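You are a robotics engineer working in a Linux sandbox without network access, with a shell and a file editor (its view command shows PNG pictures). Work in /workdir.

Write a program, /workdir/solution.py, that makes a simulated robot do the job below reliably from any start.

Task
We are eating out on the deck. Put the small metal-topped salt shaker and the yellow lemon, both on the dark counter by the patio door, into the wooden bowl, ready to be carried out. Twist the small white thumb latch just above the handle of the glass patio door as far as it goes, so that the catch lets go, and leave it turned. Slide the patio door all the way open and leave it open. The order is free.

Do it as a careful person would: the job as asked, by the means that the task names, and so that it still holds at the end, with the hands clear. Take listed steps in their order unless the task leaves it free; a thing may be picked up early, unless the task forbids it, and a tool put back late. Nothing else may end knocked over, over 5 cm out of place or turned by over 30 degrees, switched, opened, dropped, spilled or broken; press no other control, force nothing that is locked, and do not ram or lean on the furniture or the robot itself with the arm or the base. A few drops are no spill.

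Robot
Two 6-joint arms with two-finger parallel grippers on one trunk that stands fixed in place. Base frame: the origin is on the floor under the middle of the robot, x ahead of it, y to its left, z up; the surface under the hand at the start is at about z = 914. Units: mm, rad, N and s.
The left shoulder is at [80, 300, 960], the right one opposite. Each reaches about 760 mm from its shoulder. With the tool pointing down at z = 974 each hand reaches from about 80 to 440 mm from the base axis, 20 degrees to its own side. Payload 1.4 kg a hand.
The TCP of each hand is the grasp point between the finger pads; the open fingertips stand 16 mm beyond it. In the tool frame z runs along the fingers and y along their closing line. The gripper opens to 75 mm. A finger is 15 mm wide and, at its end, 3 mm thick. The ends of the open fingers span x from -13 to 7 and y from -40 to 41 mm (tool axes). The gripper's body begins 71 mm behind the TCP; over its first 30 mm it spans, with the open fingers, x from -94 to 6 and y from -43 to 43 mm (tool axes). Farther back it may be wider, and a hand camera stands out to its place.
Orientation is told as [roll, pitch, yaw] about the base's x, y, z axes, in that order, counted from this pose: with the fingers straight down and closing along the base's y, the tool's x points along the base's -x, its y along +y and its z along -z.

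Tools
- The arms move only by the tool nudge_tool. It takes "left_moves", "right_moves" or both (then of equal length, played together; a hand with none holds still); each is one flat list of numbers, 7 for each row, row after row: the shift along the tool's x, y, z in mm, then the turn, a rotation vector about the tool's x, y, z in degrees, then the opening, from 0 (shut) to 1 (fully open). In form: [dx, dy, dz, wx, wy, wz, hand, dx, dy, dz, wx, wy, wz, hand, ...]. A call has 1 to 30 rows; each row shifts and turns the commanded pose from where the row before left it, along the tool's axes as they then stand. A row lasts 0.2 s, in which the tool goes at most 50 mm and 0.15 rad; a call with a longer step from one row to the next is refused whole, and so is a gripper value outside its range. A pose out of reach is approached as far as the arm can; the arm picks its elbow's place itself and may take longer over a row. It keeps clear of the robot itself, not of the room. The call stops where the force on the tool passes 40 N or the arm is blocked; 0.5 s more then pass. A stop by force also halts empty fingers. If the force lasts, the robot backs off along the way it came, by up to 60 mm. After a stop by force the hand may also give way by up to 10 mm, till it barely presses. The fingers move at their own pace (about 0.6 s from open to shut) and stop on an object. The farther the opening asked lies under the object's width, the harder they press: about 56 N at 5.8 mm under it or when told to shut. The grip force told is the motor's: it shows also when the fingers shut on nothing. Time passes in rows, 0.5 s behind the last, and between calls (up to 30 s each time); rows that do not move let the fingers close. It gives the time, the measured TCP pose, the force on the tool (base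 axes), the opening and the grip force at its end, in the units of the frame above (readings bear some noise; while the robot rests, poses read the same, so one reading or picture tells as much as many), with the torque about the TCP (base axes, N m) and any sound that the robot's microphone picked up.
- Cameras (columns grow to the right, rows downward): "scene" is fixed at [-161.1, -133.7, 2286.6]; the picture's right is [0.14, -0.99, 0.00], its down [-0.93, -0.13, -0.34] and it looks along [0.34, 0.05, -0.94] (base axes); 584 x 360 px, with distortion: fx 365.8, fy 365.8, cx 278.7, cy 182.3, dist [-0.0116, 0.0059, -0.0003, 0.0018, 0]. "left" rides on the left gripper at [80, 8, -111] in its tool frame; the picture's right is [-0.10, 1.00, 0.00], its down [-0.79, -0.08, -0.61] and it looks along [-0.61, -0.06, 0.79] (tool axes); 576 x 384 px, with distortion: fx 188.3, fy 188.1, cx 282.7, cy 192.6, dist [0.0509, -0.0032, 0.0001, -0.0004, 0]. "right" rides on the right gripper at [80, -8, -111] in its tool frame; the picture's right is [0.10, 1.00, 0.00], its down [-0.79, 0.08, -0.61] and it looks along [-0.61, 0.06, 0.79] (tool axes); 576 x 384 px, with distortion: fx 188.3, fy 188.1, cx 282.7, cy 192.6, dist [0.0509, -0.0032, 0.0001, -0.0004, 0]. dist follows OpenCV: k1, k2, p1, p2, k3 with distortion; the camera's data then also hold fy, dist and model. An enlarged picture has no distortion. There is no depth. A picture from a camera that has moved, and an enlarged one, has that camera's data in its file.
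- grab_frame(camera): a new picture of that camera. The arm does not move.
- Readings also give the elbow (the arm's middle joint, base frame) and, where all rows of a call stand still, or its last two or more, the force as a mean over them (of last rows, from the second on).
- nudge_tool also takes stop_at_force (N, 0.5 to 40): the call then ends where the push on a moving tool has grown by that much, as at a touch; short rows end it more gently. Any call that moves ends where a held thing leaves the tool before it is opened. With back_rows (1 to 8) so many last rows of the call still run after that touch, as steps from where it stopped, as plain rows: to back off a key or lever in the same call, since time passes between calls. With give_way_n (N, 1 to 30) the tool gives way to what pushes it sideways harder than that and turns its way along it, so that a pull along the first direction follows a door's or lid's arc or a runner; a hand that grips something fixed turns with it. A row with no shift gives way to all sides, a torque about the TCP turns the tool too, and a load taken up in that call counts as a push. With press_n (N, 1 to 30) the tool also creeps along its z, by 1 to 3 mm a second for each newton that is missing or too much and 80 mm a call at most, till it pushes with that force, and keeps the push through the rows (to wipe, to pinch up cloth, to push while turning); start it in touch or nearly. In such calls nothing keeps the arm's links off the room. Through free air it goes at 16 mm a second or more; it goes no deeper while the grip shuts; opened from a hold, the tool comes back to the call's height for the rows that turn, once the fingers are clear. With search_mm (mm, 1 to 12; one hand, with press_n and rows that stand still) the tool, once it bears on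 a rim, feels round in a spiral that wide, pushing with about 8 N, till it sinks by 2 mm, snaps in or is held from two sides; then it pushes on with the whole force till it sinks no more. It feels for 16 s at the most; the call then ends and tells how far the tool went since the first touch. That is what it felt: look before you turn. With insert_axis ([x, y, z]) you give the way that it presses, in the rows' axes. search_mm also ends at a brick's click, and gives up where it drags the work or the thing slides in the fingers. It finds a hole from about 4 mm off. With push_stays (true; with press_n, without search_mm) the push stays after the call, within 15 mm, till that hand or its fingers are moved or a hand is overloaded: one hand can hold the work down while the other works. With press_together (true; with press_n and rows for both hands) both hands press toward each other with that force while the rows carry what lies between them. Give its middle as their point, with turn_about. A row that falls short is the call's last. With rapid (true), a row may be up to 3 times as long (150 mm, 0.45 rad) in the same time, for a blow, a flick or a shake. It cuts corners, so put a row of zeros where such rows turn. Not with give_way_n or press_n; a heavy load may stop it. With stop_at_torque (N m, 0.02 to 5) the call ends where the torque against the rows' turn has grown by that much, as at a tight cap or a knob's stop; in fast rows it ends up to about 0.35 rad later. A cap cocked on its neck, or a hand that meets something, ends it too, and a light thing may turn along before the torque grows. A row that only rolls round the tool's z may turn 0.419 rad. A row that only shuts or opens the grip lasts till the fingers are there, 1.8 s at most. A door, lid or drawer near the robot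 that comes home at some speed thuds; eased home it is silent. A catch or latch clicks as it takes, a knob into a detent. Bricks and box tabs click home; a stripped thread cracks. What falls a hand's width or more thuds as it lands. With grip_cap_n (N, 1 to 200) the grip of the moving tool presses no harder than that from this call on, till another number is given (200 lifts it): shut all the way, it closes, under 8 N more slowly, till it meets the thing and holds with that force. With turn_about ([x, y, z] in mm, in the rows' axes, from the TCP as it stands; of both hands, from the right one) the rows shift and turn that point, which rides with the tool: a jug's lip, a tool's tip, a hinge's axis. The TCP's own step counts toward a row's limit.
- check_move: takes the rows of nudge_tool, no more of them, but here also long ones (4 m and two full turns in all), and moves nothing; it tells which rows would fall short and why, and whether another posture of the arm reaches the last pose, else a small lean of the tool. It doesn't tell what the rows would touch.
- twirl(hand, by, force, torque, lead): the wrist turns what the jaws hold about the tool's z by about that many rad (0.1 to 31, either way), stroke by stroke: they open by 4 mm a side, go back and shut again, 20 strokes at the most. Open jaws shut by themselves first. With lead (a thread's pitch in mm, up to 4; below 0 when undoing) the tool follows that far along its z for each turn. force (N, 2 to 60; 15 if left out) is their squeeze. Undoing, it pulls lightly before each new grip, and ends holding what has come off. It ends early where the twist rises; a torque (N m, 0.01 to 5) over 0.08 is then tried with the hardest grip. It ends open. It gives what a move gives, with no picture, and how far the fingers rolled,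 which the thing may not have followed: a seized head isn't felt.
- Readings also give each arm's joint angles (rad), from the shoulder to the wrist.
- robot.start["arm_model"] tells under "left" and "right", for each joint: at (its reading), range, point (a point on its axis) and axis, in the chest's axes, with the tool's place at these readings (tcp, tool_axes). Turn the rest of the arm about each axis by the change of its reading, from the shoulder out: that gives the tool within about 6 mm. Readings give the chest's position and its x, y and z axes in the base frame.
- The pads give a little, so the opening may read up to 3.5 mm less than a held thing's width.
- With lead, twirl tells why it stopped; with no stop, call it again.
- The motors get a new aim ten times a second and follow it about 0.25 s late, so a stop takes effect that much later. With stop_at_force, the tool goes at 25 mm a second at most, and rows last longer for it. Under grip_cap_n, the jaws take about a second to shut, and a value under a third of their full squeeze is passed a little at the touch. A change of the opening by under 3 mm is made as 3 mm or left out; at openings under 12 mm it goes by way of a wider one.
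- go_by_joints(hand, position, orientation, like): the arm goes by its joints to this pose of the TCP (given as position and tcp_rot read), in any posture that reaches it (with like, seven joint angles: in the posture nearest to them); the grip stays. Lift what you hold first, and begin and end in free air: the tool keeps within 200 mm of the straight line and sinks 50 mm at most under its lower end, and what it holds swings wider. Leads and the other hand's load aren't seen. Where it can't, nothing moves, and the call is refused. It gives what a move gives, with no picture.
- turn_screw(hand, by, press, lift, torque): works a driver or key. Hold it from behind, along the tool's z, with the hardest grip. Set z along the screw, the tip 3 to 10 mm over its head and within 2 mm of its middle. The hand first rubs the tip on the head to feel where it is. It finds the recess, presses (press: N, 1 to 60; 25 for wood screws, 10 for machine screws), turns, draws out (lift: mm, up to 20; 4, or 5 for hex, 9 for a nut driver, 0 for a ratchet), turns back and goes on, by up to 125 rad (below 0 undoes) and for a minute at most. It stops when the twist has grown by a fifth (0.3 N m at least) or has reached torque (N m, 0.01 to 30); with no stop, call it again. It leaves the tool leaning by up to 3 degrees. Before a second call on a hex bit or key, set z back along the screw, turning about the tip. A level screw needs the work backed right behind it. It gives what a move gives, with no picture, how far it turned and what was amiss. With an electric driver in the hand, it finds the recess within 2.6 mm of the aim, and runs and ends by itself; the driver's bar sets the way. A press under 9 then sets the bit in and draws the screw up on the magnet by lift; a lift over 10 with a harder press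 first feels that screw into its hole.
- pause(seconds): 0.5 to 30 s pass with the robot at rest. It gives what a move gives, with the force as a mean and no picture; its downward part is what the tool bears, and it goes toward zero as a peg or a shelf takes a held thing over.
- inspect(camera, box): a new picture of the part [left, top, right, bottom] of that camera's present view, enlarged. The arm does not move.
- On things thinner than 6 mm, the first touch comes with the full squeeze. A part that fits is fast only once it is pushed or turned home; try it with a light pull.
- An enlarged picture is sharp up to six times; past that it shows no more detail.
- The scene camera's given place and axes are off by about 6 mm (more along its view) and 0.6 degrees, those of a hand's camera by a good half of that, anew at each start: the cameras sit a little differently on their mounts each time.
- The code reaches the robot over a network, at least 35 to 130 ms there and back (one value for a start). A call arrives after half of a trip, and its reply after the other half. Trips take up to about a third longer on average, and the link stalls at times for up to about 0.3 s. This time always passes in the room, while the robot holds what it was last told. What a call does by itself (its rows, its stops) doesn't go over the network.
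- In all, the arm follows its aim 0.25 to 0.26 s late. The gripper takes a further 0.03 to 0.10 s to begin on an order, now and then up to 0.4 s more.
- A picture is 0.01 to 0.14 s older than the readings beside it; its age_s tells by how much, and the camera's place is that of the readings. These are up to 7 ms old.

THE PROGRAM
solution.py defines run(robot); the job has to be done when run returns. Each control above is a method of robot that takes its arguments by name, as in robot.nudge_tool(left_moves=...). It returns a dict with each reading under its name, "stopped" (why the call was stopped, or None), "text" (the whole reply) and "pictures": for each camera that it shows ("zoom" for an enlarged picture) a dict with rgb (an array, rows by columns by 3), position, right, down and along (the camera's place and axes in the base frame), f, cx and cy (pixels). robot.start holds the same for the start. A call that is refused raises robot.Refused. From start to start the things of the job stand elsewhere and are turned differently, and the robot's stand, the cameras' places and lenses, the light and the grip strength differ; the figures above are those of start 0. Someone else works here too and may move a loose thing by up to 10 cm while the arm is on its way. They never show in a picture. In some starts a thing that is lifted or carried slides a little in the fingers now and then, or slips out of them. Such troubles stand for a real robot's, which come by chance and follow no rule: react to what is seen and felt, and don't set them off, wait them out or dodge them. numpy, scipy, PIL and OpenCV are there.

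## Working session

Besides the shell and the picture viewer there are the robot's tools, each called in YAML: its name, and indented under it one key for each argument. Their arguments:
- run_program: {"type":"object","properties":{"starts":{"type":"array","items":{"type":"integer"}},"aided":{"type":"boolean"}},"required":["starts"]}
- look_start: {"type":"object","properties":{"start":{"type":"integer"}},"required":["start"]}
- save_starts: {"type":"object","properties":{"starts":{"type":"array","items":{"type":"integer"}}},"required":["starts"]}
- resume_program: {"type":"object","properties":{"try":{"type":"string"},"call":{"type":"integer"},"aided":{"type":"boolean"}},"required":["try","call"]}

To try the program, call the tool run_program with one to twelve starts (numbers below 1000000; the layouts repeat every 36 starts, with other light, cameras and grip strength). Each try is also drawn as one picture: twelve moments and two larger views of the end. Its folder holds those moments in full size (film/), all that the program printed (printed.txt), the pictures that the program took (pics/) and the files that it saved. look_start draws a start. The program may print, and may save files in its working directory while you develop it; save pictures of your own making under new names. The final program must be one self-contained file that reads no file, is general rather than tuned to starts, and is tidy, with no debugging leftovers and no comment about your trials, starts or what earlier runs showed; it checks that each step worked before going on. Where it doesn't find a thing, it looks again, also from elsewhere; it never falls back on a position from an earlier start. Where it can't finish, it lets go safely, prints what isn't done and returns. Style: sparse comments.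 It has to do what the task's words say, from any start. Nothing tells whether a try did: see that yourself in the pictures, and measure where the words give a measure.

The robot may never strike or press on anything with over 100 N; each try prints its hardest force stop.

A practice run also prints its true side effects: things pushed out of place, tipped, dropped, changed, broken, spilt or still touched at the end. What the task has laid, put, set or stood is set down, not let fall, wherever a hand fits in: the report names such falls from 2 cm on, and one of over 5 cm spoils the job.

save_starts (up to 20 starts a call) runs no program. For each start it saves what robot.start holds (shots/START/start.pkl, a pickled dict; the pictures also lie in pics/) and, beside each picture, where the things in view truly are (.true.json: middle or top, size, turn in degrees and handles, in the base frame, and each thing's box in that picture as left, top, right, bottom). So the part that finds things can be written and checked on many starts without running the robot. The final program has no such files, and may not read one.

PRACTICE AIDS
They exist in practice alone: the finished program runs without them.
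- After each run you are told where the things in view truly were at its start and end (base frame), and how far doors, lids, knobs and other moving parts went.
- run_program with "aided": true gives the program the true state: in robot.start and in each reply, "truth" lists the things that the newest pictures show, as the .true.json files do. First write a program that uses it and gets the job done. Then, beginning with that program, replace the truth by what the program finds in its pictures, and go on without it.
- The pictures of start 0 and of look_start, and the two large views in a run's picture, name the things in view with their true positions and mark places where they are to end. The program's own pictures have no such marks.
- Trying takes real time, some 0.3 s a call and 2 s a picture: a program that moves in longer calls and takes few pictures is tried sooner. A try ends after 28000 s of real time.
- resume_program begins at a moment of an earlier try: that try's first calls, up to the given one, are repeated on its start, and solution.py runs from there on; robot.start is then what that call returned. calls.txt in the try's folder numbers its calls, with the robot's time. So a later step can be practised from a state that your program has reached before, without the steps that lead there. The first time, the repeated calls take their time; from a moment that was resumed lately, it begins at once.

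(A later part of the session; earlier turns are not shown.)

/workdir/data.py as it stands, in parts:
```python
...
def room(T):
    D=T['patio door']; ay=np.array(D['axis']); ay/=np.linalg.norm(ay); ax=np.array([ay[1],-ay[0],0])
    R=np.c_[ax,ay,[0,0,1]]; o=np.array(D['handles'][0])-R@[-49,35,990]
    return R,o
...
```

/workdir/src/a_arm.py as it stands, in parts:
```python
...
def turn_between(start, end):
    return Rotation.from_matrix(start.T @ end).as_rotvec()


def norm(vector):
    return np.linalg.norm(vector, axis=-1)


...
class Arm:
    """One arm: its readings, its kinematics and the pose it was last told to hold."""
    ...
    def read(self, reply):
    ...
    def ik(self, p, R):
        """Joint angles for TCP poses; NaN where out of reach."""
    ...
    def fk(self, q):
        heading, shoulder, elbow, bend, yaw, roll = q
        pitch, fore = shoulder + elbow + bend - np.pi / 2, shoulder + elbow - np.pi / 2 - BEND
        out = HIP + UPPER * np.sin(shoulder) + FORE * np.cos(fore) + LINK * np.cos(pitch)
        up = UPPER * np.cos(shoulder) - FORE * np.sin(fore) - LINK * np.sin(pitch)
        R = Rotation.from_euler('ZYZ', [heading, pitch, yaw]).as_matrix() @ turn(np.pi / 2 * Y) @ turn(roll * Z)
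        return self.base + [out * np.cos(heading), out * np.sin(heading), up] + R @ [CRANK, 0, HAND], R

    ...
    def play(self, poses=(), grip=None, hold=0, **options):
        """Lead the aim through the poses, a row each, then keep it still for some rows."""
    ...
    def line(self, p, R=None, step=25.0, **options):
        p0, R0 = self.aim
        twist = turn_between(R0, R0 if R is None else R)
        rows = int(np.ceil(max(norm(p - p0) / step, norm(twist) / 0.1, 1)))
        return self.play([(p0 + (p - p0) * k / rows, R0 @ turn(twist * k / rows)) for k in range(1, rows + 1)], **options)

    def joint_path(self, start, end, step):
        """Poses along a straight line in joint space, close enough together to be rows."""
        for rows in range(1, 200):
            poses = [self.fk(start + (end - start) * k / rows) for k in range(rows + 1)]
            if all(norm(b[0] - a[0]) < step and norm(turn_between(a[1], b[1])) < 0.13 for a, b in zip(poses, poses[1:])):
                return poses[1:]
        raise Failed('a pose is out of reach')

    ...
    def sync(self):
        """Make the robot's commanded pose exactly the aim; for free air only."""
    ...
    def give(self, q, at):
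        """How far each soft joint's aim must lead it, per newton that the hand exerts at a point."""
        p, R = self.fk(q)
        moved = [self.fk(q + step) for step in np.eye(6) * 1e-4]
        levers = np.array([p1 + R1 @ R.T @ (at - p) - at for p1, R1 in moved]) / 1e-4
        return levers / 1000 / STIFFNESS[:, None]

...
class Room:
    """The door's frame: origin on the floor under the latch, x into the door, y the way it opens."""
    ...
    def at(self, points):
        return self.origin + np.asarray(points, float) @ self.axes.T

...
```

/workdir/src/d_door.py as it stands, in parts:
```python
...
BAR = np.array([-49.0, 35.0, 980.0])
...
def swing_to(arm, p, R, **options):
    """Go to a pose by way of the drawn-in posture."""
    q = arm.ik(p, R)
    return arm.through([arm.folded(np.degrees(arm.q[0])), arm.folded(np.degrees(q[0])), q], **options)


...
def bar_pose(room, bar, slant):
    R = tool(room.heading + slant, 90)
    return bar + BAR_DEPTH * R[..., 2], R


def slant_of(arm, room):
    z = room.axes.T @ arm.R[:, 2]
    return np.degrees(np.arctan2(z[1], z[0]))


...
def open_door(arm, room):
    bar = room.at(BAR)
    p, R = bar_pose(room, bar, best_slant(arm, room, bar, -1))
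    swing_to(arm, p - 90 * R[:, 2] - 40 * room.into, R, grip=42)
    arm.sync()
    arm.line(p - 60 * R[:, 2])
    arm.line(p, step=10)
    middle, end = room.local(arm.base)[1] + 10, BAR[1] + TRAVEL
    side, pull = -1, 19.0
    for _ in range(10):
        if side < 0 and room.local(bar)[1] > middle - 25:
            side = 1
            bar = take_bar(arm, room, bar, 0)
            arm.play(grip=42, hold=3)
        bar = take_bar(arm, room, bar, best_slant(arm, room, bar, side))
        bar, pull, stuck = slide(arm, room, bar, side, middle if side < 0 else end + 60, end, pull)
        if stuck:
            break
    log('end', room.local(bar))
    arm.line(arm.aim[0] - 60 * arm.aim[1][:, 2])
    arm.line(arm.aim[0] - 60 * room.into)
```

run_program:
  starts: [4,2,17]
  aided: true

```text
start 4: the program ran to its end; ended at 765 s after 403 calls; force stops 0; side effects: patio door was not taken as far as it goes; picture: runs/033_start4/film.png
truly, at the start (base frame, mm): salt shaker middle [383.0, -540.0, 958.0], turned -157.0 degrees; wooden bowl middle [166.0, -670.0, 970.0], turned 48.0 degrees; lemon middle [413.0, -734.0, 942.0], turned -18.0 degrees; patio door latch middle [671.0, -102.0, 1132.0], turned to -0.0 degrees (shut 0.0, open 50.0); patio door middle [698.0, 297.0, 993.0], slid to 0.0 (shut 0.0, open 740.0)
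truly, at the end (base frame, mm): salt shaker middle [383.0, -540.0, 958.0], turned -157.0 degrees; wooden bowl middle [166.0, -670.0, 970.0], turned 48.0 degrees; lemon middle [413.0, -734.0, 942.0], turned -18.0 degrees; patio door latch middle [671.0, 272.0, 1141.0], turned to 49.9 degrees (shut 0.0, open 50.0); patio door middle [698.0, 674.0, 993.0], slid to 377.1 (shut 0.0, open 740.0)
truly, parts that move: patio door latch turns from 0 (shut) to 50 (open) degrees: -0 at the start, -0 to 50 on the way, 49.9 at the end; patio door slides from 0 (shut) to 740 (open) mm: 0 at the start, 0 to 377.1 on the way, 377.1 at the end
323 lines 106 blocked end [-46.2 410.  980.5]

start 2: the program crashed; ended at 57 s after 34 calls; force stops 0; side effects: patio door is still touched; patio door was not taken as far as it goes; picture: runs/033_start2/film.png
truly, at the start (base frame, mm): salt shaker middle [431.0, -607.0, 958.0], turned -53.0 degrees; wooden bowl middle [187.0, -656.0, 970.0], turned 88.0 degrees; lemon middle [476.0, -781.0, 942.0], turned 85.0 degrees; patio door latch middle [721.0, -152.0, 1132.0], turned to -0.0 degrees (shut 0.0, open 50.0); patio door middle [748.0, 247.0, 993.0], slid to 0.0 (shut 0.0, open 740.0)
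truly, at the end (base frame, mm): salt shaker middle [431.0, -607.0, 958.0], turned -53.0 degrees; wooden bowl middle [187.0, -656.0, 970.0], turned 88.0 degrees; lemon middle [476.0, -781.0, 942.0], turned 85.0 degrees; patio door latch middle [721.0, -154.0, 1141.0], turned to 48.8 degrees (shut 0.0, open 50.0); patio door middle [748.0, 248.0, 993.0], slid to 1.2 (shut 0.0, open 740.0)
truly, parts that move: patio door latch turns from 0 (shut) to 50 (open) degrees: -0 at the start, -0 to 50 on the way, 48.8 at the end; patio door slides from 0 (shut) to 740 (open) mm: 0 at the start, 0 to 1.2 on the way, 1.2 at the end
16 lines 6 blocked 48 s-49 F12.9 k0.00 low1.00 d0.6 [ 10. -22.  -0.] 15.8 
Traceback (most recent call last):
  File "solution.py", line 328, in run
    try: job(robot)
         ~~~^^^^^^^
  File "solution.py", line 338, in job
    open_door(left, room)
    ~~~~~~~~~^^^^^^^^^^^^
  File "solution.py", line 311, in open_door
    bar, pull, stuck = slide(arm, room, bar, side, middle if side < 0 else end + 60, end, pull)
                       ~~~~~^^^^^^^^^^^^^^^^^^^^^^^^^^^^^^^^^^^^^^^^^^^^^^^^^^^^^^^^^^^^^^^^^^^
  File "solution.py", line 276, in slide
    poses = arm.joint_path(arm.ik(*arm.aim), low, 25)
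  File "solution.py", line 126, in joint_path
    raise Failed('a pose is out of reach')
<run_path>.Failed: a pose is out of reach

start 17: the program ran to its end; ended at 218 s after 144 calls; force stops 4, the hardest at 40 N; side effects: none; picture: runs/033_start17/film.png
truly, at the start (base frame, mm): salt shaker middle [601.0, -99.0, 958.0], turned 49.0 degrees; wooden bowl middle [515.0, -315.0, 970.0], turned -28.0 degrees; lemon middle [723.0, -201.0, 942.0], turned -114.0 degrees; patio door latch middle [546.0, 402.0, 1132.0], turned to -0.0 degrees (shut 0.0, open 50.0); patio door middle [283.0, 704.0, 993.0], slid to 0.0 (shut 0.0, open 740.0)
truly, at the end (base frame, mm): salt shaker middle [601.0, -99.0, 958.0], turned 49.0 degrees; wooden bowl middle [515.0, -315.0, 970.0], turned -28.0 degrees; lemon middle [723.0, -201.0, 942.0], turned -114.0 degrees; patio door latch middle [25.0, 923.0, 1141.0], turned to 49.9 degrees (shut 0.0, open 50.0); patio door middle [-240.0, 1227.0, 993.0], slid to 740.0 (shut 0.0, open 740.0)
truly, parts that move: patio door latch turns from 0 (shut) to 50 (open) degrees: -0 at the start, -0 to 50 on the way, 49.9 at the end; patio door slides from 0 (shut) to 740 (open) mm: 0 at the start, 0 to 740 on the way, 740 at the end
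106 lines 0 blocked end [-52.5 784.6 987. ]
```

```bash
cd /workdir; cat runs/033_start2/log.txt | cut -c1-100; echo; sed -n '1,45p;150,165p' runs/033_start4/log.txt | cut -c1-100; echo; grep -n bar runs/033_start4/log.txt; tail -22 runs/033_start17/log.txt
```

```text
touch [ -21.1    0.4 1125.9] [-7.1 -1.7 -1.2] None
latch 12.1 [ -0.3  -0.1 -51.6] [ 1.3  0.4 -0.4] True None
bar -50.0 15.8 [-30.7  29.  988.9] [-37.4  21.2 980. ] -49.0
45 s-49 F19.0 k0.10 low1.00 d4.0 [-8.  5. -0.] 15.8 row 6 (left hand): the arm was blocked 
52 s-48 F16.0 k0.00 low1.00 d6.5 [ 12. -23.  -1.] 15.8 
46 s-47 F17.9 k0.05 low0.99 d-5.9 [-12.   6.  -0.] 15.8 row 7 (left hand): the arm was blocked 
46 s-49 F14.9 k0.00 low1.00 d-0.1 [-10.   6.  -0.] 15.8 row 5 (left hand): the arm was blocked 
46 s-49 F11.9 k0.00 low1.00 d0.1 [-6.  3. -0.] 15.8 row 4 (left hand): the arm was blocked 
49 s-49 F8.9 k0.00 low1.00 d2.6 [  7. -14.  -1.] 15.8 
46 s-49 F10.9 k0.00 low1.00 d-3.0 [-9.  5. -0.] 15.8 row 1 (left hand): the arm was blocked 
48 s-49 F7.9 k0.00 low1.00 d1.9 [-3. -7. -0.] 15.8 
48 s-49 F9.9 k0.00 low1.00 d0.4 [  9. -14.  -1.] 15.8 
43 s-49 F11.9 k0.00 low1.00 d-4.6 [-2.  1.  1.] 15.8 row 1 (left hand): the arm was blocked 
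46 s-50 F8.9 k0.00 low1.00 d2.9 [  1. -11.   0.] 15.8 
48 s-49 F10.9 k0.00 low1.00 d1.4 [ 13. -20.   0.] 15.8 
48 s-49 F12.9 k0.00 low1.00 d0.6 [ 10. -22.  -0.] 15.8 

touch [ -14.4   -0.4 1126.1] [-5.5 -2.4 -1.5] None
latch 11.9 [ -2.4  -0.3 -51.3] [1.4 0.  0.3] True None
bar -68.0 13.7 [-41.7  20.4 985.7] [-42.3  18.3 980. ] -67.0
46 s-67 F19.0 k0.00 low1.00 d10.4 [  2. -18.   2.] 13.7 
47 s-65 F19.9 k0.00 low1.00 d1.4 [  7. -23.   1.] 13.7 
48 s-64 F21.9 k0.05 low0.99 d0.5 [  8. -23.   0.] 13.7 
48 s-64 F23.9 k0.20 low1.00 d0.6 [  6. -25.   2.] 13.7 
50 s-64 F25.9 k0.30 low0.99 d1.6 [ 12. -26.   2.] 13.7 
56 s-63 F27.9 k0.10 low0.80 d6.2 [  9. -24.   2.] 13.7 
57 s-62 F29.9 k0.05 low0.73 d0.9 [-12.   3.   1.] 13.7 row 4 (left hand): the arm was blocked 
66 s-62 F26.9 k0.35 low1.00 d9.3 [ 12. -27.   2.] 13.7 
66 s-61 F28.0 k0.05 low0.77 d-0.3 [-8. -1.  1.] 13.7 row 5 (left hand): the arm was blocked 
74 s-61 F25.0 k0.25 low0.99 d8.1 [ 12. -26.   2.] 13.7 
70 s-59 F26.5 k0.10 low0.84 d-3.8 [-8.  1. -1.] 13.7 row 4 (left hand): the arm was blocked 
78 s-60 F23.5 k0.15 low0.99 d7.8 [ 12. -26.   0.] 13.7 
79 s-59 F25.1 k0.20 low0.94 d1.3 [  7. -26.   2.] 13.7 
75 s-58 F27.1 k0.05 low0.80 d-4.2 [-0. -3. -0.] 13.7 row 4 (left hand): the arm was blocked 
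83 s-59 F24.1 k0.20 low1.00 d8.3 [ 12. -26.   1.] 13.7 
80 s-58 F25.5 k0.10 low0.87 d-3.1 [-1. -1.  0.] 13.7 row 7 (left hand): the arm was blocked 
89 s-58 F22.5 k0.10 low1.00 d8.2 [ 13. -28.   1.] 13.7 
90 s-57 F23.9 k0.20 low0.99 d1.4 [  6. -24.   0.] 13.7 
84 s-57 F25.9 k0.10 low0.86 d-6.0 [-6. -2. -1.] 13.7 row 7 (left hand): the arm was blocked 
92 s-58 F22.9 k0.10 low0.98 d7.7 [ 15. -27.   1.] 13.7 
95 s-56 F24.5 k0.15 low0.93 d2.9 [  8. -24.   1.] 13.7 
bar -68.0 13.7 [-42.7  68.2 983.5] [-38.9  67.6 979.8] -68.0
93 s-68 F23.5 k0.15 low0.99 d10.0 [ 12. -24.   2.] 13.7 
95 s-66 F24.5 k0.15 low0.94 d1.5 [  2. -22.  -1.] 13.7 
96 s-66 F26.5 k0.05 low0.82 d1.3 [  2. -18.   2.] 13.7 
92 s-65 F28.5 k0.00 low0.74 d-4.2 [-3. -2. -1.] 13.7 row 4 (left hand): the arm was blocked 
103 s-66 F25.5 k0.10 low0.88 d11.0 [  6. -22.   2.] 13.7 
98 s-63 F26.3 k0.05 low0.83 d-5.0 [-10.   1.   0.] 13.7 row 4 (left hand): the arm was blocked 
105 s-64 F23.3 k0.15 low0.99 d7.4 [ 12. -25.   2.] 13.7 
109 s-63 F24.9 k0.10 low0.89 d4.0 [ 10. -25.   3.] 13.7 
109 s-62 F26.9 k0.05 low0.81 d-0.3 [-1. -2. -1.] 13.7 row 4 (left hand): the arm was blocked 
117 s-62 F23.9 k0.15 low0.96 d7.6 [ 10. -25.   2.] 13.7 
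110 s-60 F25.5 k0.05 low0.85 d-6.2 [-8.  1. -1.] 13.7 row 4 (left hand): the arm was blocked 
118 s-61 F22.5 k0.10 low1.00 d8.1 [  9. -24.   3.] 13.7 
121 s-59 F24.0 k0.10 low0.93 d2.2 [  2. -22.   3.] 13.7 
114 s-59 F26.0 k0.05 low0.83 d-6.9 [-9.  1. -0.] 13.7 row 4 (left hand): the arm was blocked 
122 s-60 F23.0 k0.10 low0.98 d7.8 [ 11. -23.   3.] 13.7 
117 s-58 F24.5 k0.05 low0.88 d-4.6 [-7. -1.  0.] 13.7 row 7 (left hand): the arm was blocked 
124 s-59 F21.5 k0.00 low0.99 d7.4 [ 10. -24.   2.] 13.7 
126 s-58 F23.2 k0.10 low0.96 d1.3 [  4. -24.   1.] 13.7 
127 s-57 F25.2 k0.05 low0.86 d1.5 [  8. -23.   3.] 13.7 
123 s-57 F27.2 k0.05 low0.80 d-4.2 [-9.  1. -0.] 13.7 row 4 (left hand): the arm was blocked 
274 s-63 F26.1 k0.00 low0.82 d-5.2 [-9. -1.  1.] 14.4 row 4 (left hand): the arm was blocked 
282 s-63 F23.1 k0.00 low0.93 d8.1 [  3. -23.   2.] 14.4 
274 s-61 F24.6 k0.00 low0.87 d-7.7 [-8. -1.  0.] 14.4 row 4 (left hand): the arm was blocked 
282 s-62 F21.6 k0.00 low1.00 d7.8 [  8. -21.   2.] 14.4 
283 s-61 F23.1 k0.00 low0.93 d1.2 [ 10. -23.   2.] 14.4 
277 s-60 F25.1 k0.00 low0.85 d-5.9 [-7. -3. -1.] 14.4 row 4 (left hand): the arm was blocked 
284 s-61 F22.1 k0.00 low0.97 d7.1 [  8. -21.   3.] 14.4 
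285 s-59 F23.9 k0.00 low0.90 d1.2 [ 12. -21.   1.] 14.4 
280 s-59 F25.9 k0.00 low0.83 d-5.2 [-7. -3.  1.] 14.4 row 4 (left hand): the arm was blocked 
288 s-59 F22.9 k0.00 low0.94 d7.4 [ 11. -20.   0.] 14.4 
282 s-58 F24.5 k0.00 low0.86 d-5.6 [-8. -3. -1.] 14.4 row 6 (left hand): the arm was blocked 
290 s-59 F21.5 k0.00 low1.00 d7.6 [  5. -23.   2.] 14.4 
291 s-57 F23.1 k0.05 low0.93 d1.2 [  8. -23.   3.] 14.4 
284 s-57 F25.1 k0.05 low0.86 d-7.4 [-7. -1.  1.] 14.4 row 4 (left hand): the arm was blocked 
291 s-58 F22.1 k0.05 low0.98 d7.5 [ 10. -21.  -0.] 14.4 
293 s-56 F23.8 k0.05 low0.91 d1.8 [ 13. -24.  -1.] 14.4 

3:bar -68.0 13.7 [-41.7  20.4 985.7] [-42.3  18.3 980. ] -67.0
25:bar -68.0 13.7 [-42.7  68.2 983.5] [-38.9  67.6 979.8] -68.0
51:bar -68.0 14.0 [-43.6 108.1 981.9] [-40.1 107.6 979.5] -68.0
74:bar -68.0 14.0 [-44.3 144.8 983.7] [-41.1 144.1 979.7] -68.0
96:bar -68.0 14.0 [-45.2 179.1 981.3] [-42.2 178.3 979.2] -68.0
120:bar -68.0 14.4 [-46.6 218.8 981.9] [-43.5 216.8 979. ] -68.0
143:bar -68.0 14.4 [-47.4 245.3 981.5] [-45.1 243.4 979.2] -67.0
168:bar -67.0 14.8 [-48.1 270.7 982.4] [-46.  268.9 979.2] -66.0
230:bar -60.0 14.8 [-48.7 340.1 982.8] [-46.4 337.7 979.4] -59.0
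285:bar 0 17.6 [-37.8 386.8 976.2] [-39.8 394.  980.5] -1.0
286:bar 65.0 17.6 [-37.2 396.5 984.1] [-50.3 403.6 980.5] 60.0
739 s77 F37.0 k0.10 low1.00 d3.3 [  0. -29.  -0.] 16.8 
743 s76 F37.0 k0.10 low1.00 d3.9 [ -0. -30.   0.] 16.8 
747 s76 F37.0 k0.10 low1.00 d4.0 [  0. -30.   0.] 16.8 
750 s76 F37.0 k0.10 low1.00 d2.8 [  0. -29.   0.] 16.8 
752 s76 F37.0 k0.10 low1.00 d2.5 [  0. -30.  -1.] 16.8 
756 s76 F37.0 k0.10 low1.00 d3.8 [ -0. -29.   0.] 16.8 
759 s76 F37.0 k0.10 low1.00 d3.3 [  1. -28.   1.] 16.8 
764 s76 F37.0 k0.10 low1.00 d4.3 [  1. -28.   0.] 16.8 
767 s75 F37.0 k0.10 low1.00 d3.7 [ -1. -30.  -1.] 16.9 
771 s75 F37.0 k0.10 low1.00 d3.3 [ -0. -29.  -0.] 16.8 
775 s75 F37.0 k0.10 low1.00 d4.2 [  1. -28.  -0.] 16.8 
779 s75 F37.0 k0.10 low1.00 d4.0 [  0. -29.  -0.] 16.8 
776 s75 F37.0 k0.05 low0.98 d-2.7 [-2. -6.  1.] 16.8 row 2 (left hand): the force on the too
782 s74 F34.0 k0.05 low1.00 d6.1 [ -0. -32.   0.] 16.8 
786 s75 F34.5 k0.05 low1.00 d3.8 [  2. -29.   0.] 16.8 
790 s75 F35.5 k0.05 low1.00 d4.4 [  3. -28.   1.] 16.8 
787 s75 F36.4 k0.05 low1.00 d-3.5 [-1. -7.  0.] 16.8 row 1 (left hand): the force on the too
793 s74 F33.4 k0.00 low0.99 d6.1 [  1. -33.   0.] 16.8 
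787 s76 F33.9 k0.00 low1.00 d-6.1 [-1. -5.  2.] 16.8 row 2 (left hand): the force on the too
792 s75 F30.9 k0.00 low1.00 d5.5 [ -1. -34.  -0.] 16.8 
787 s76 F31.5 k0.00 low1.00 d-5.2 [-1. -5.  0.] 16.8 row 1 (left hand): the force on the too
end [-52.5 784.6 987. ]
```

```bash
cd /workdir; python3 - <<'E'
s=open('/workdir/src/x9.py').read()
s=s[:s.index("    bar = room.at(BAR)")]
s+='''    bar = room.at(BAR); sl = -45 if room.origin[0] > 700 else -60; p, R = bar_pose(room, bar, sl); p = p - 8 * R[:, 2]
    swing_to(arm, p - 90 * R[:, 2] - 40 * room.into, R, grip=42); arm.sync(); arm.line(p - 50 * R[:, 2]); arm.line(p, step=10)
    for name, k, fz in [('k0', 0.0, 0), ('k.4', 0.4, 0), ('k-.5', -0.5, 0), ('vert', 0.9, 0.6)]:
        arm.line(p, R); arm.sync(); arm.play(grip=0, hold=4)
        last = None
        for F in np.arange(6, 45, 2.0):
            q = arm.q.copy(); lead = arm.give(q, bar) @ (-room.along + k * room.into + fz * Z)
            qc = q + F * lead; ok = arm.play(arm.joint_path(arm.ik(*arm.aim), qc, 30), hold=12)
            pc, Rc = arm.fk(qc)
            if not ok: break
            qm = arm.q.copy(); last = f'F{F} lag {norm(pc - arm.p):.0f} rot {norm(turn_between(Rc, arm.R)):.3f} dq {qc - qm} q {qm.round(2)} f {arm.force.round(0)}'
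            pm, Rm = arm.p, arm.R
        print(name, last, '\\n    next lag %.0f rot %.3f' % (norm(pc - pm), norm(turn_between(Rc, Rm))), qc - qm, (arm.stopped or '')[8:50])
        arm.line(arm.p, arm.R); arm.play(grip=42, hold=3)
'''
open('/workdir/src/x11.py','w').write(s)
E
cat src/a_arm.py src/d_door.py src/x11.py > solution.py
```

```text
(no output)
```

run_program:
  starts: [2,17,26]
  aided: true

```text
start 2: the program ran to its end; ended at 127 s after 55 calls; force stops 0; side effects: patio door was not taken as far as it goes; picture: runs/034_start2/film.png
truly, at the start (base frame, mm): salt shaker middle [431.0, -607.0, 958.0], turned -53.0 degrees; wooden bowl middle [187.0, -656.0, 970.0], turned 88.0 degrees; lemon middle [476.0, -781.0, 942.0], turned 85.0 degrees; patio door latch middle [721.0, -152.0, 1132.0], turned to -0.0 degrees (shut 0.0, open 50.0); patio door middle [748.0, 247.0, 993.0], slid to 0.0 (shut 0.0, open 740.0)
truly, at the end (base frame, mm): salt shaker middle [431.0, -607.0, 958.0], turned -53.0 degrees; wooden bowl middle [187.0, -656.0, 970.0], turned 88.0 degrees; lemon middle [476.0, -781.0, 942.0], turned 85.0 degrees; patio door latch middle [721.0, -152.0, 1132.0], turned to -0.0 degrees (shut 0.0, open 50.0); patio door middle [748.0, 247.0, 993.0], slid to 0.0 (shut 0.0, open 740.0)
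truly, parts that move: patio door latch turns from 0 (shut) to 50 (open) degrees: -0 at the start, -0 to -0 on the way, -0 at the end; patio door slides from 0 (shut) to 740 (open) mm: 0 at the start, 0 to 0 on the way, 0 at the end
k0 F16.0 lag 121 rot 0.305 dq [-0.121  0.003 -0.012 -0.038 -0.177 -0.059] q [-0.54  1.13  0.86 -0.44 -0.25  0.06] f [ 1. 16. -0.] 
    next lag 138 rot 0.347 [-0.137  0.002 -0.011 -0.045 -0.202 -0.067] in row 13 (left hand): the arm was blocked
k.4 F30.0 lag 163 rot 0.398 dq [-0.168  0.005 -0.028 -0.11  -0.208 -0.064] q [-0.54  1.13  0.88 -0.48 -0.25  0.05] f [-12.  29.  -1.] 
    next lag 175 rot 0.427 [-0.179  0.007 -0.032 -0.121 -0.223 -0.071] in row 4 (left hand): the arm was blocked 
k-.5 F10.0 lag 102 rot 0.270 dq [-0.1    0.004 -0.009  0.003 -0.166 -0.053] q [-0.53  1.12  0.87 -0.44 -0.26  0.05] f [11.  6.  0.] 
    next lag 125 rot 0.329 [-0.122  0.    -0.001 -0.005 -0.202 -0.065] in row 13 (left hand): the arm was blocked
vert F12.0 lag 132 rot 0.355 dq [-0.036 -0.06  -0.059 -0.236 -0.004 -0.007] q [-0.53  1.14  0.84 -0.43 -0.25  0.05] f [-10.  11.  -6.] 
    next lag 155 rot 0.416 [-0.043 -0.07  -0.07  -0.277 -0.005 -0.011] in row 13 (left hand): the arm was blocked

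start 17: the program ran to its end; ended at 216 s after 84 calls; force stops 1, the hardest at 40 N; side effects: patio door was not taken as far as it goes; picture: runs/034_start17/film.png
truly, at the start (base frame, mm): salt shaker middle [601.0, -99.0, 958.0], turned 49.0 degrees; wooden bowl middle [515.0, -315.0, 970.0], turned -28.0 degrees; lemon middle [723.0, -201.0, 942.0], turned -114.0 degrees; patio door latch middle [546.0, 402.0, 1132.0], turned to -0.0 degrees (shut 0.0, open 50.0); patio door middle [283.0, 704.0, 993.0], slid to 0.0 (shut 0.0, open 740.0)
truly, at the end (base frame, mm): salt shaker middle [601.0, -99.0, 958.0], turned 49.0 degrees; wooden bowl middle [515.0, -315.0, 970.0], turned -28.0 degrees; lemon middle [723.0, -201.0, 942.0], turned -114.0 degrees; patio door latch middle [546.0, 402.0, 1132.0], turned to -0.0 degrees (shut 0.0, open 50.0); patio door middle [283.0, 704.0, 993.0], slid to 0.0 (shut 0.0, open 740.0)
truly, parts that move: patio door latch turns from 0 (shut) to 50 (open) degrees: -0 at the start, -0 to -0 on the way, -0 at the end; patio door slides from 0 (shut) to 740 (open) mm: 0 at the start, 0 to 0 on the way, 0 at the end
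k0 F38.0 lag 119 rot 0.487 dq [-0.174  0.003 -0.037 -0.052 -0.31  -0.081] q [ 0.45  0.18  2.52 -1.14 -0.75 -0.  ] f [-27.  26.   2.] 
    next lag 125 rot 0.512 [-0.183  0.003 -0.039 -0.058 -0.326 -0.086] in row 3 (left hand): the arm was blocked 
k.4 F36.0 lag 81 rot 0.286 dq [-0.122  0.006 -0.076 -0.113 -0.106 -0.023] q [ 0.44  0.19  2.51 -1.13 -0.72  0.01] f [-33.  15.  -1.] 
    next lag 86 rot 0.304 [-0.13   0.007 -0.081 -0.118 -0.114 -0.023] in row 2 (left hand): the force on the too
k-.5 F28.0 lag 136 rot 0.588 dq [-0.166 -0.001  0.012  0.013 -0.408 -0.11 ] q [ 0.44  0.18  2.51 -1.12 -0.74  0.01] f [-11.  27.   0.] 
    next lag 146 rot 0.634 [-0.18  -0.001  0.012  0.018 -0.439 -0.114] in row 4 (left hand): the arm was blocked 
vert F24.0 lag 170 rot 0.633 dq [-0.046 -0.063 -0.147 -0.401  0.095  0.033] q [ 0.45  0.18  2.5  -1.15 -0.7   0.  ] f [-30.   2. -15.] 
    next lag 186 rot 0.692 [-0.052 -0.071 -0.16  -0.437  0.105  0.037] in row 2 (left hand): the arm was blocked

start 26: the program ran to its end; ended at 170 s after 69 calls; force stops 1, the hardest at 40 N; side effects: patio door was not taken as far as it goes; picture: runs/034_start26/film.png
truly, at the start (base frame, mm): salt shaker middle [329.0, -541.0, 958.0], turned -6.0 degrees; wooden bowl middle [45.0, -655.0, 970.0], turned -54.0 degrees; lemon middle [258.0, -688.0, 942.0], turned -133.0 degrees; patio door latch middle [571.0, -102.0, 1132.0], turned to -0.0 degrees (shut 0.0, open 50.0); patio door middle [598.0, 297.0, 993.0], slid to 0.0 (shut 0.0, open 740.0); tumbler middle [197.0, -850.0, 960.0], turned -90.0 degrees; top counter drawer middle [153.0, -827.0, 802.0], slid to 0.0 (shut 0.0, open 400.0)
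truly, at the end (base frame, mm): salt shaker middle [329.0, -541.0, 958.0], turned -6.0 degrees; wooden bowl middle [45.0, -655.0, 970.0], turned -54.0 degrees; lemon middle [258.0, -688.0, 942.0], turned -133.0 degrees; patio door latch middle [571.0, -102.0, 1132.0], turned to -0.0 degrees (shut 0.0, open 50.0); patio door middle [598.0, 297.0, 993.0], slid to 0.0 (shut 0.0, open 740.0); tumbler middle [197.0, -850.0, 960.0], turned -90.0 degrees; top counter drawer middle [153.0, -827.0, 802.0], slid to 0.0 (shut 0.0, open 400.0)
truly, parts that move: patio door latch turns from 0 (shut) to 50 (open) degrees: -0 at the start, -0 to -0 on the way, -0 at the end; patio door slides from 0 (shut) to 740 (open) mm: 0 at the start, 0 to 0 on the way, 0 at the end; top counter drawer slides from 0 (shut) to 400 (open) mm: 0 at the start, 0 to 0 on the way, 0 at the end
k0 F30.0 lag 141 rot 0.425 dq [-0.173  0.004 -0.038 -0.07  -0.243 -0.074] q [-0.54  0.59  1.87 -0.92 -0.52 -0.  ] f [ 2. 27.  0.] 
    next lag 150 rot 0.454 [-0.184  0.004 -0.041 -0.077 -0.258 -0.082] in row 3 (left hand): the arm was blocked 
k.4 F36.0 lag 115 rot 0.315 dq [-0.141  0.008 -0.077 -0.142 -0.104 -0.03 ] q [-0.54  0.6   1.87 -0.92 -0.5   0.  ] f [-11.  33.  -0.] 
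    next lag 123 rot 0.335 [-0.151  0.008 -0.081 -0.15  -0.11  -0.031] in row 2 (left hand): the force on the too
k-.5 F18.0 lag 127 rot 0.414 dq [-0.144  0.    -0.004 -0.007 -0.262 -0.08 ] q [-0.54  0.6   1.87 -0.91 -0.51  0.  ] f [ 7. 19. -1.] 
    next lag 141 rot 0.462 [-0.16   0.    -0.004 -0.008 -0.293 -0.09 ] in row 13 (left hand): the arm was blocked
vert F12.0 lag 111 rot 0.349 dq [-0.021 -0.046 -0.073 -0.221  0.05   0.012] q [-0.53  0.59  1.87 -0.91 -0.48  0.01] f [-7. 10. -7.] 
    next lag 131 rot 0.412 [-0.024 -0.054 -0.088 -0.261  0.061  0.014] in row 13 (left hand): the arm was blocked
```

```bash
cd /workdir; grep go_by runs/033_start4/calls.txt | tr '\n' ';'
python3 - <<'E'
s='''

np.set_printoptions(suppress=True, precision=1, linewidth=200)
def log(*a): pass
def run(robot):
    room = Room(670, -94, 0); arm = Arm(robot, 'left'); arm.grip = 42
    arm.sync(); arm.play(grip=0, hold=4); R0 = arm.R
    for name, L, H, pat, n in [('a', .14, .26, 'HL', 8), ('b', .11, .29, 'HL', 8), ('c', .08, .32, 'HL', 8), ('d', .13, .31, 'HL', 8), ('e', .14, .30, 'HLL', 6), ('f', .14, .36, 'HLL', 6), ('g', .10, .26, 'HHLL', 5), ('h', .06, .30, 'HHLL', 5)]:
        for _ in range(2):
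            q = arm.q.copy(); lead = arm.give(q, arm.p - 18 * arm.R[:, 2]) @ (room.along - 0.45 * room.into); per = 1 / lead[0]; lead = lead * per
            arm.play(arm.joint_path(arm.ik(*arm.aim), q + 0.15 * lead, 30))
        q = arm.q.copy(); p = arm.p.copy()
        seq = [L] + [H if c == 'H' else L for c in pat * n] + [0.14]
        ok = arm.play([arm.fk(q + a * lead) for a in seq], rapid=True)
        print(name, L, H, pat, 'N/rad %.0f' % per, 'moved %.1f' % (arm.p - p)[1], arm.force, (arm.stopped or '')[8:60], arm.opening, round(slant_of(arm, room)))
        if not ok:
            arm.play(grip=30, hold=2); arm.line(arm.p, R0); arm.sync(); arm.play(grip=0, hold=3)
'''
open('/workdir/src/x12.py','w').write(s)
E
cat src/a_arm.py src/d_door.py src/x12.py > solution.py
```

```text
4 9.4 s go_by_joints;15 32.0 s go_by_joints;20 37.7 s go_by_joints;48 88.2 s go_by_joints;80 151.1 s go_by_joints;109 203.5 s go_by_joints;137 254.6 s go_by_joints;167 309.9 s go_by_joints;196 363.9 s go_by_joints;227 420.9 s go_by_joints;295 556.6 s go_by_joints;356 676.9 s go_by_joints;361 685.0 s go_by_joints;
```

```bash
cd /workdir; ls; ls src runs | head -100; cat src/a_arm.py
```

```text
avg.py
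data.py
kin.py
mont.py
opt_door.py
pics
r1.py
runs
shots
solution.py
src
start0
t_ik.py
tab.py
v
runs:
002_start1
005_start4
006_start4
007_start4
008_start4
009_start4
010_start4
011_start4
012_start4
013_start4
014_start4
015_start4
016_start4
017_start4
018_start4
019_start4
020_start4
021_start4
022_start4
023_start4
024_start4
025_start0
025_start10
025_start12
025_start13
025_start2
025_start25
025_start27
025_start35
025_start40
025_start9
026_start0
027_start17
027_start2
027_start4
028_start4
029_start17
029_start2
029_start4
030_start17
030_start29
031_start29
031_start4
032_start29
033_start17
033_start2
033_start4
034_start17
034_start2
034_start26

src:
a_arm.py
d_door.py
x1.py
x10.py
x11.py
x12.py
x2.py
x3.py
x4.py
x5.py
x6.py
x7.py
x8.py
x9.py
x_base.py
"""Put the salt shaker and the lemon into the bowl, undo the latch and slide the patio door open."""
import contextlib
import warnings

import cv2
import numpy as np
from scipy.spatial.transform import Rotation

X, Y, Z = np.eye(3)
FINGERS_DOWN = np.diag([-1.0, 1.0, -1.0])
FULL_OPENING = 75.0

# Arm geometry (mm, rad); joints: turn, shoulder, elbow, wrist pitch, wrist yaw, roll.
HIP, UPPER, FORE, BEND, LINK, HAND, CRANK = 20.0, 264.0, 252.24, 0.24018, 74.0, 166.3, 44.0
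LOW = np.array([-2.58, -1.535, 0.035, -1.535, -1.535, -2.059])
HIGH = np.array([2.58, 2.059, 3.054, 1.535, 1.535, 2.059])
STIFFNESS = np.array([80.0, 80.0, 80.0, 10.0, 10.0, 10.0])


class Failed(Exception):
    """A step could not be done."""


def turn(vector):
    return Rotation.from_rotvec(vector).as_matrix()


def turn_between(start, end):
    return Rotation.from_matrix(start.T @ end).as_rotvec()


def norm(vector):
    return np.linalg.norm(vector, axis=-1)


def tool(heading, tilt, roll=0.0):
    """Tool axes for fingers tilted up from straight down towards a heading (degrees)."""
    angles = np.stack(np.broadcast_arrays(heading, np.negative(tilt), np.negative(roll)), -1)
    return Rotation.from_euler('ZYZ', angles, degrees=True).as_matrix() @ FINGERS_DOWN


class Arm:
    """One arm: its readings, its kinematics and the pose it was last told to hold."""

    def __init__(self, robot, side):
        self.robot, self.side = robot, side
        self.sign = 1 if side == 'right' else -1
        self.base = np.array([60.0, -300.0 * self.sign, 960.0])
        self.read(robot.start)
        self.aim = self.p, self.R
        self.grip = FULL_OPENING

    def read(self, reply):
        def get(name):
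            return np.array(reply[f'{self.side}_{name}'], float)

        self.p = get('position')
        self.R = Rotation.from_euler('xyz', get('tcp_rot')).as_matrix() @ FINGERS_DOWN
        q, s = get('joint angles'), self.sign
        self.q = np.array([s * q[0], q[1], q[3], q[4], s * (np.pi / 2 - q[5]), s * q[6]])
        self.force, self.torque = get('ft_force'), get('torque')
        self.opening = float(get('opening'))
        self.stopped, self.text = reply.get('stopped'), reply.get('text', '')

    def ik(self, p, R):
        """Joint angles for TCP poses; NaN where out of reach."""
        x, z = R[..., 0], R[..., 2]
        wrist = p - HAND * z - CRANK * x - self.base
        heading = np.arctan2(wrist[..., 1], wrist[..., 0])
        c, s = np.cos(heading), np.sin(heading)
        yaw = np.arcsin(np.clip(c * z[..., 1] - s * z[..., 0], -1, 1))
        pitch = np.arctan2(-z[..., 2], c * z[..., 0] + s * z[..., 1])
        out = norm(wrist[..., :2]) - HIP - LINK * np.cos(pitch)
        up = wrist[..., 2] + LINK * np.sin(pitch)
        span = np.hypot(out, up)
        with np.errstate(invalid='ignore'):
            shoulder = np.arctan2(out, up) - np.arccos((UPPER**2 + span**2 - FORE**2) / (2 * UPPER * span))
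            elbow = np.pi + BEND - np.arccos((UPPER**2 + FORE**2 - span**2) / (2 * UPPER * FORE))
        under = np.stack([-np.sin(pitch) * c, -np.sin(pitch) * s, -np.cos(pitch)], -1)
        roll = np.arctan2(-(R[..., 1] * under).sum(-1), (x * under).sum(-1))
        return np.stack([heading, shoulder, elbow, pitch - shoulder - elbow + np.pi / 2, yaw, roll], -1)

    def fk(self, q):
        heading, shoulder, elbow, bend, yaw, roll = q
        pitch, fore = shoulder + elbow + bend - np.pi / 2, shoulder + elbow - np.pi / 2 - BEND
        out = HIP + UPPER * np.sin(shoulder) + FORE * np.cos(fore) + LINK * np.cos(pitch)
        up = UPPER * np.cos(shoulder) - FORE * np.sin(fore) - LINK * np.sin(pitch)
        R = Rotation.from_euler('ZYZ', [heading, pitch, yaw]).as_matrix() @ turn(np.pi / 2 * Y) @ turn(roll * Z)
        return self.base + [out * np.cos(heading), out * np.sin(heading), up] + R @ [CRANK, 0, HAND], R

    def reaches(self, p, R, margin=0.04):
        q = self.ik(p, R)
        return np.all((q > LOW + margin) & (q < HIGH - margin), axis=-1) & (q[..., 2] > 0.55)

    def play(self, poses=(), grip=None, hold=0, **options):
        """Lead the aim through the poses, a row each, then keep it still for some rows."""
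        if grip is not None:
            self.grip = float(np.clip(grip, 0, FULL_OPENING))
        poses = list(poses)
        poses += [poses[-1] if poses else self.aim] * hold
        for first in range(0, len(poses), 30):
            rows = []
            for p, R in poses[first:first + 30]:
                shift, twist = self.aim[1].T @ (p - self.aim[0]), np.degrees(turn_between(self.aim[1], R))
                rows += [*np.round(shift, 6), *np.round(twist, 6), self.grip / FULL_OPENING]
                self.aim = p, R
            self.read(self.robot.nudge_tool(**{f'{self.side}_moves': [float(v) for v in rows]}, **options))
            if self.stopped or 'press_n' in options:
                self.aim = self.p, self.R
            if self.stopped:
                return False
        return True

    def line(self, p, R=None, step=25.0, **options):
        p0, R0 = self.aim
        twist = turn_between(R0, R0 if R is None else R)
        rows = int(np.ceil(max(norm(p - p0) / step, norm(twist) / 0.1, 1)))
        return self.play([(p0 + (p - p0) * k / rows, R0 @ turn(twist * k / rows)) for k in range(1, rows + 1)], **options)

    def joint_path(self, start, end, step):
        """Poses along a straight line in joint space, close enough together to be rows."""
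        for rows in range(1, 200):
            poses = [self.fk(start + (end - start) * k / rows) for k in range(rows + 1)]
            if all(norm(b[0] - a[0]) < step and norm(turn_between(a[1], b[1])) < 0.13 for a, b in zip(poses, poses[1:])):
                return poses[1:]
        raise Failed('a pose is out of reach')

    def through(self, postures, step=40.0, **options):
        postures = [self.ik(*self.aim), *postures]
        return self.play([pose for a, b in zip(postures, postures[1:]) for pose in self.joint_path(a, b, step)], **options)

    def sync(self):
        """Make the robot's commanded pose exactly the aim; for free air only."""
        p, R = self.aim
        q, s = self.ik(p, R), self.sign
        with warnings.catch_warnings():
            warnings.simplefilter('ignore')
            angles = Rotation.from_matrix(R @ FINGERS_DOWN).as_euler('xyz')
        like = [s * q[0], q[1], 0, q[2], q[3], np.pi / 2 - s * q[4], s * q[5]]
        with contextlib.suppress(self.robot.Refused):
            self.read(self.robot.go_by_joints(hand=self.side, position=p.tolist(), orientation=angles.tolist(),
                                              like=[float(v) for v in like]))

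    def give(self, q, at):
        """How far each soft joint's aim must lead it, per newton that the hand exerts at a point."""
        p, R = self.fk(q)
        moved = [self.fk(q + step) for step in np.eye(6) * 1e-4]
        levers = np.array([p1 + R1 @ R.T @ (at - p) - at for p1, R1 in moved]) / 1e-4
        return levers / 1000 / STIFFNESS[:, None]

    def folded(self, heading):
        """A drawn-in posture, in which the arm can swing round above the counter and clear of the walls."""
        a = np.radians(heading)
        return self.ik(self.base + [290 * np.cos(a), 290 * np.sin(a), 180], tool(heading, 45))


class Room:
    """The door's frame: origin on the floor under the latch, x into the door, y the way it opens."""

    def __init__(self, x, y, heading):
        self.origin, self.heading = np.array([x, y, 0.0]), heading
        self.axes = turn(np.radians(heading) * Z)
        self.into, self.along = self.axes[:, 0], self.axes[:, 1]

    def at(self, points):
        return self.origin + np.asarray(points, float) @ self.axes.T

    def local(self, points):
        return (np.asarray(points, float) - self.origin) @ self.axes
```

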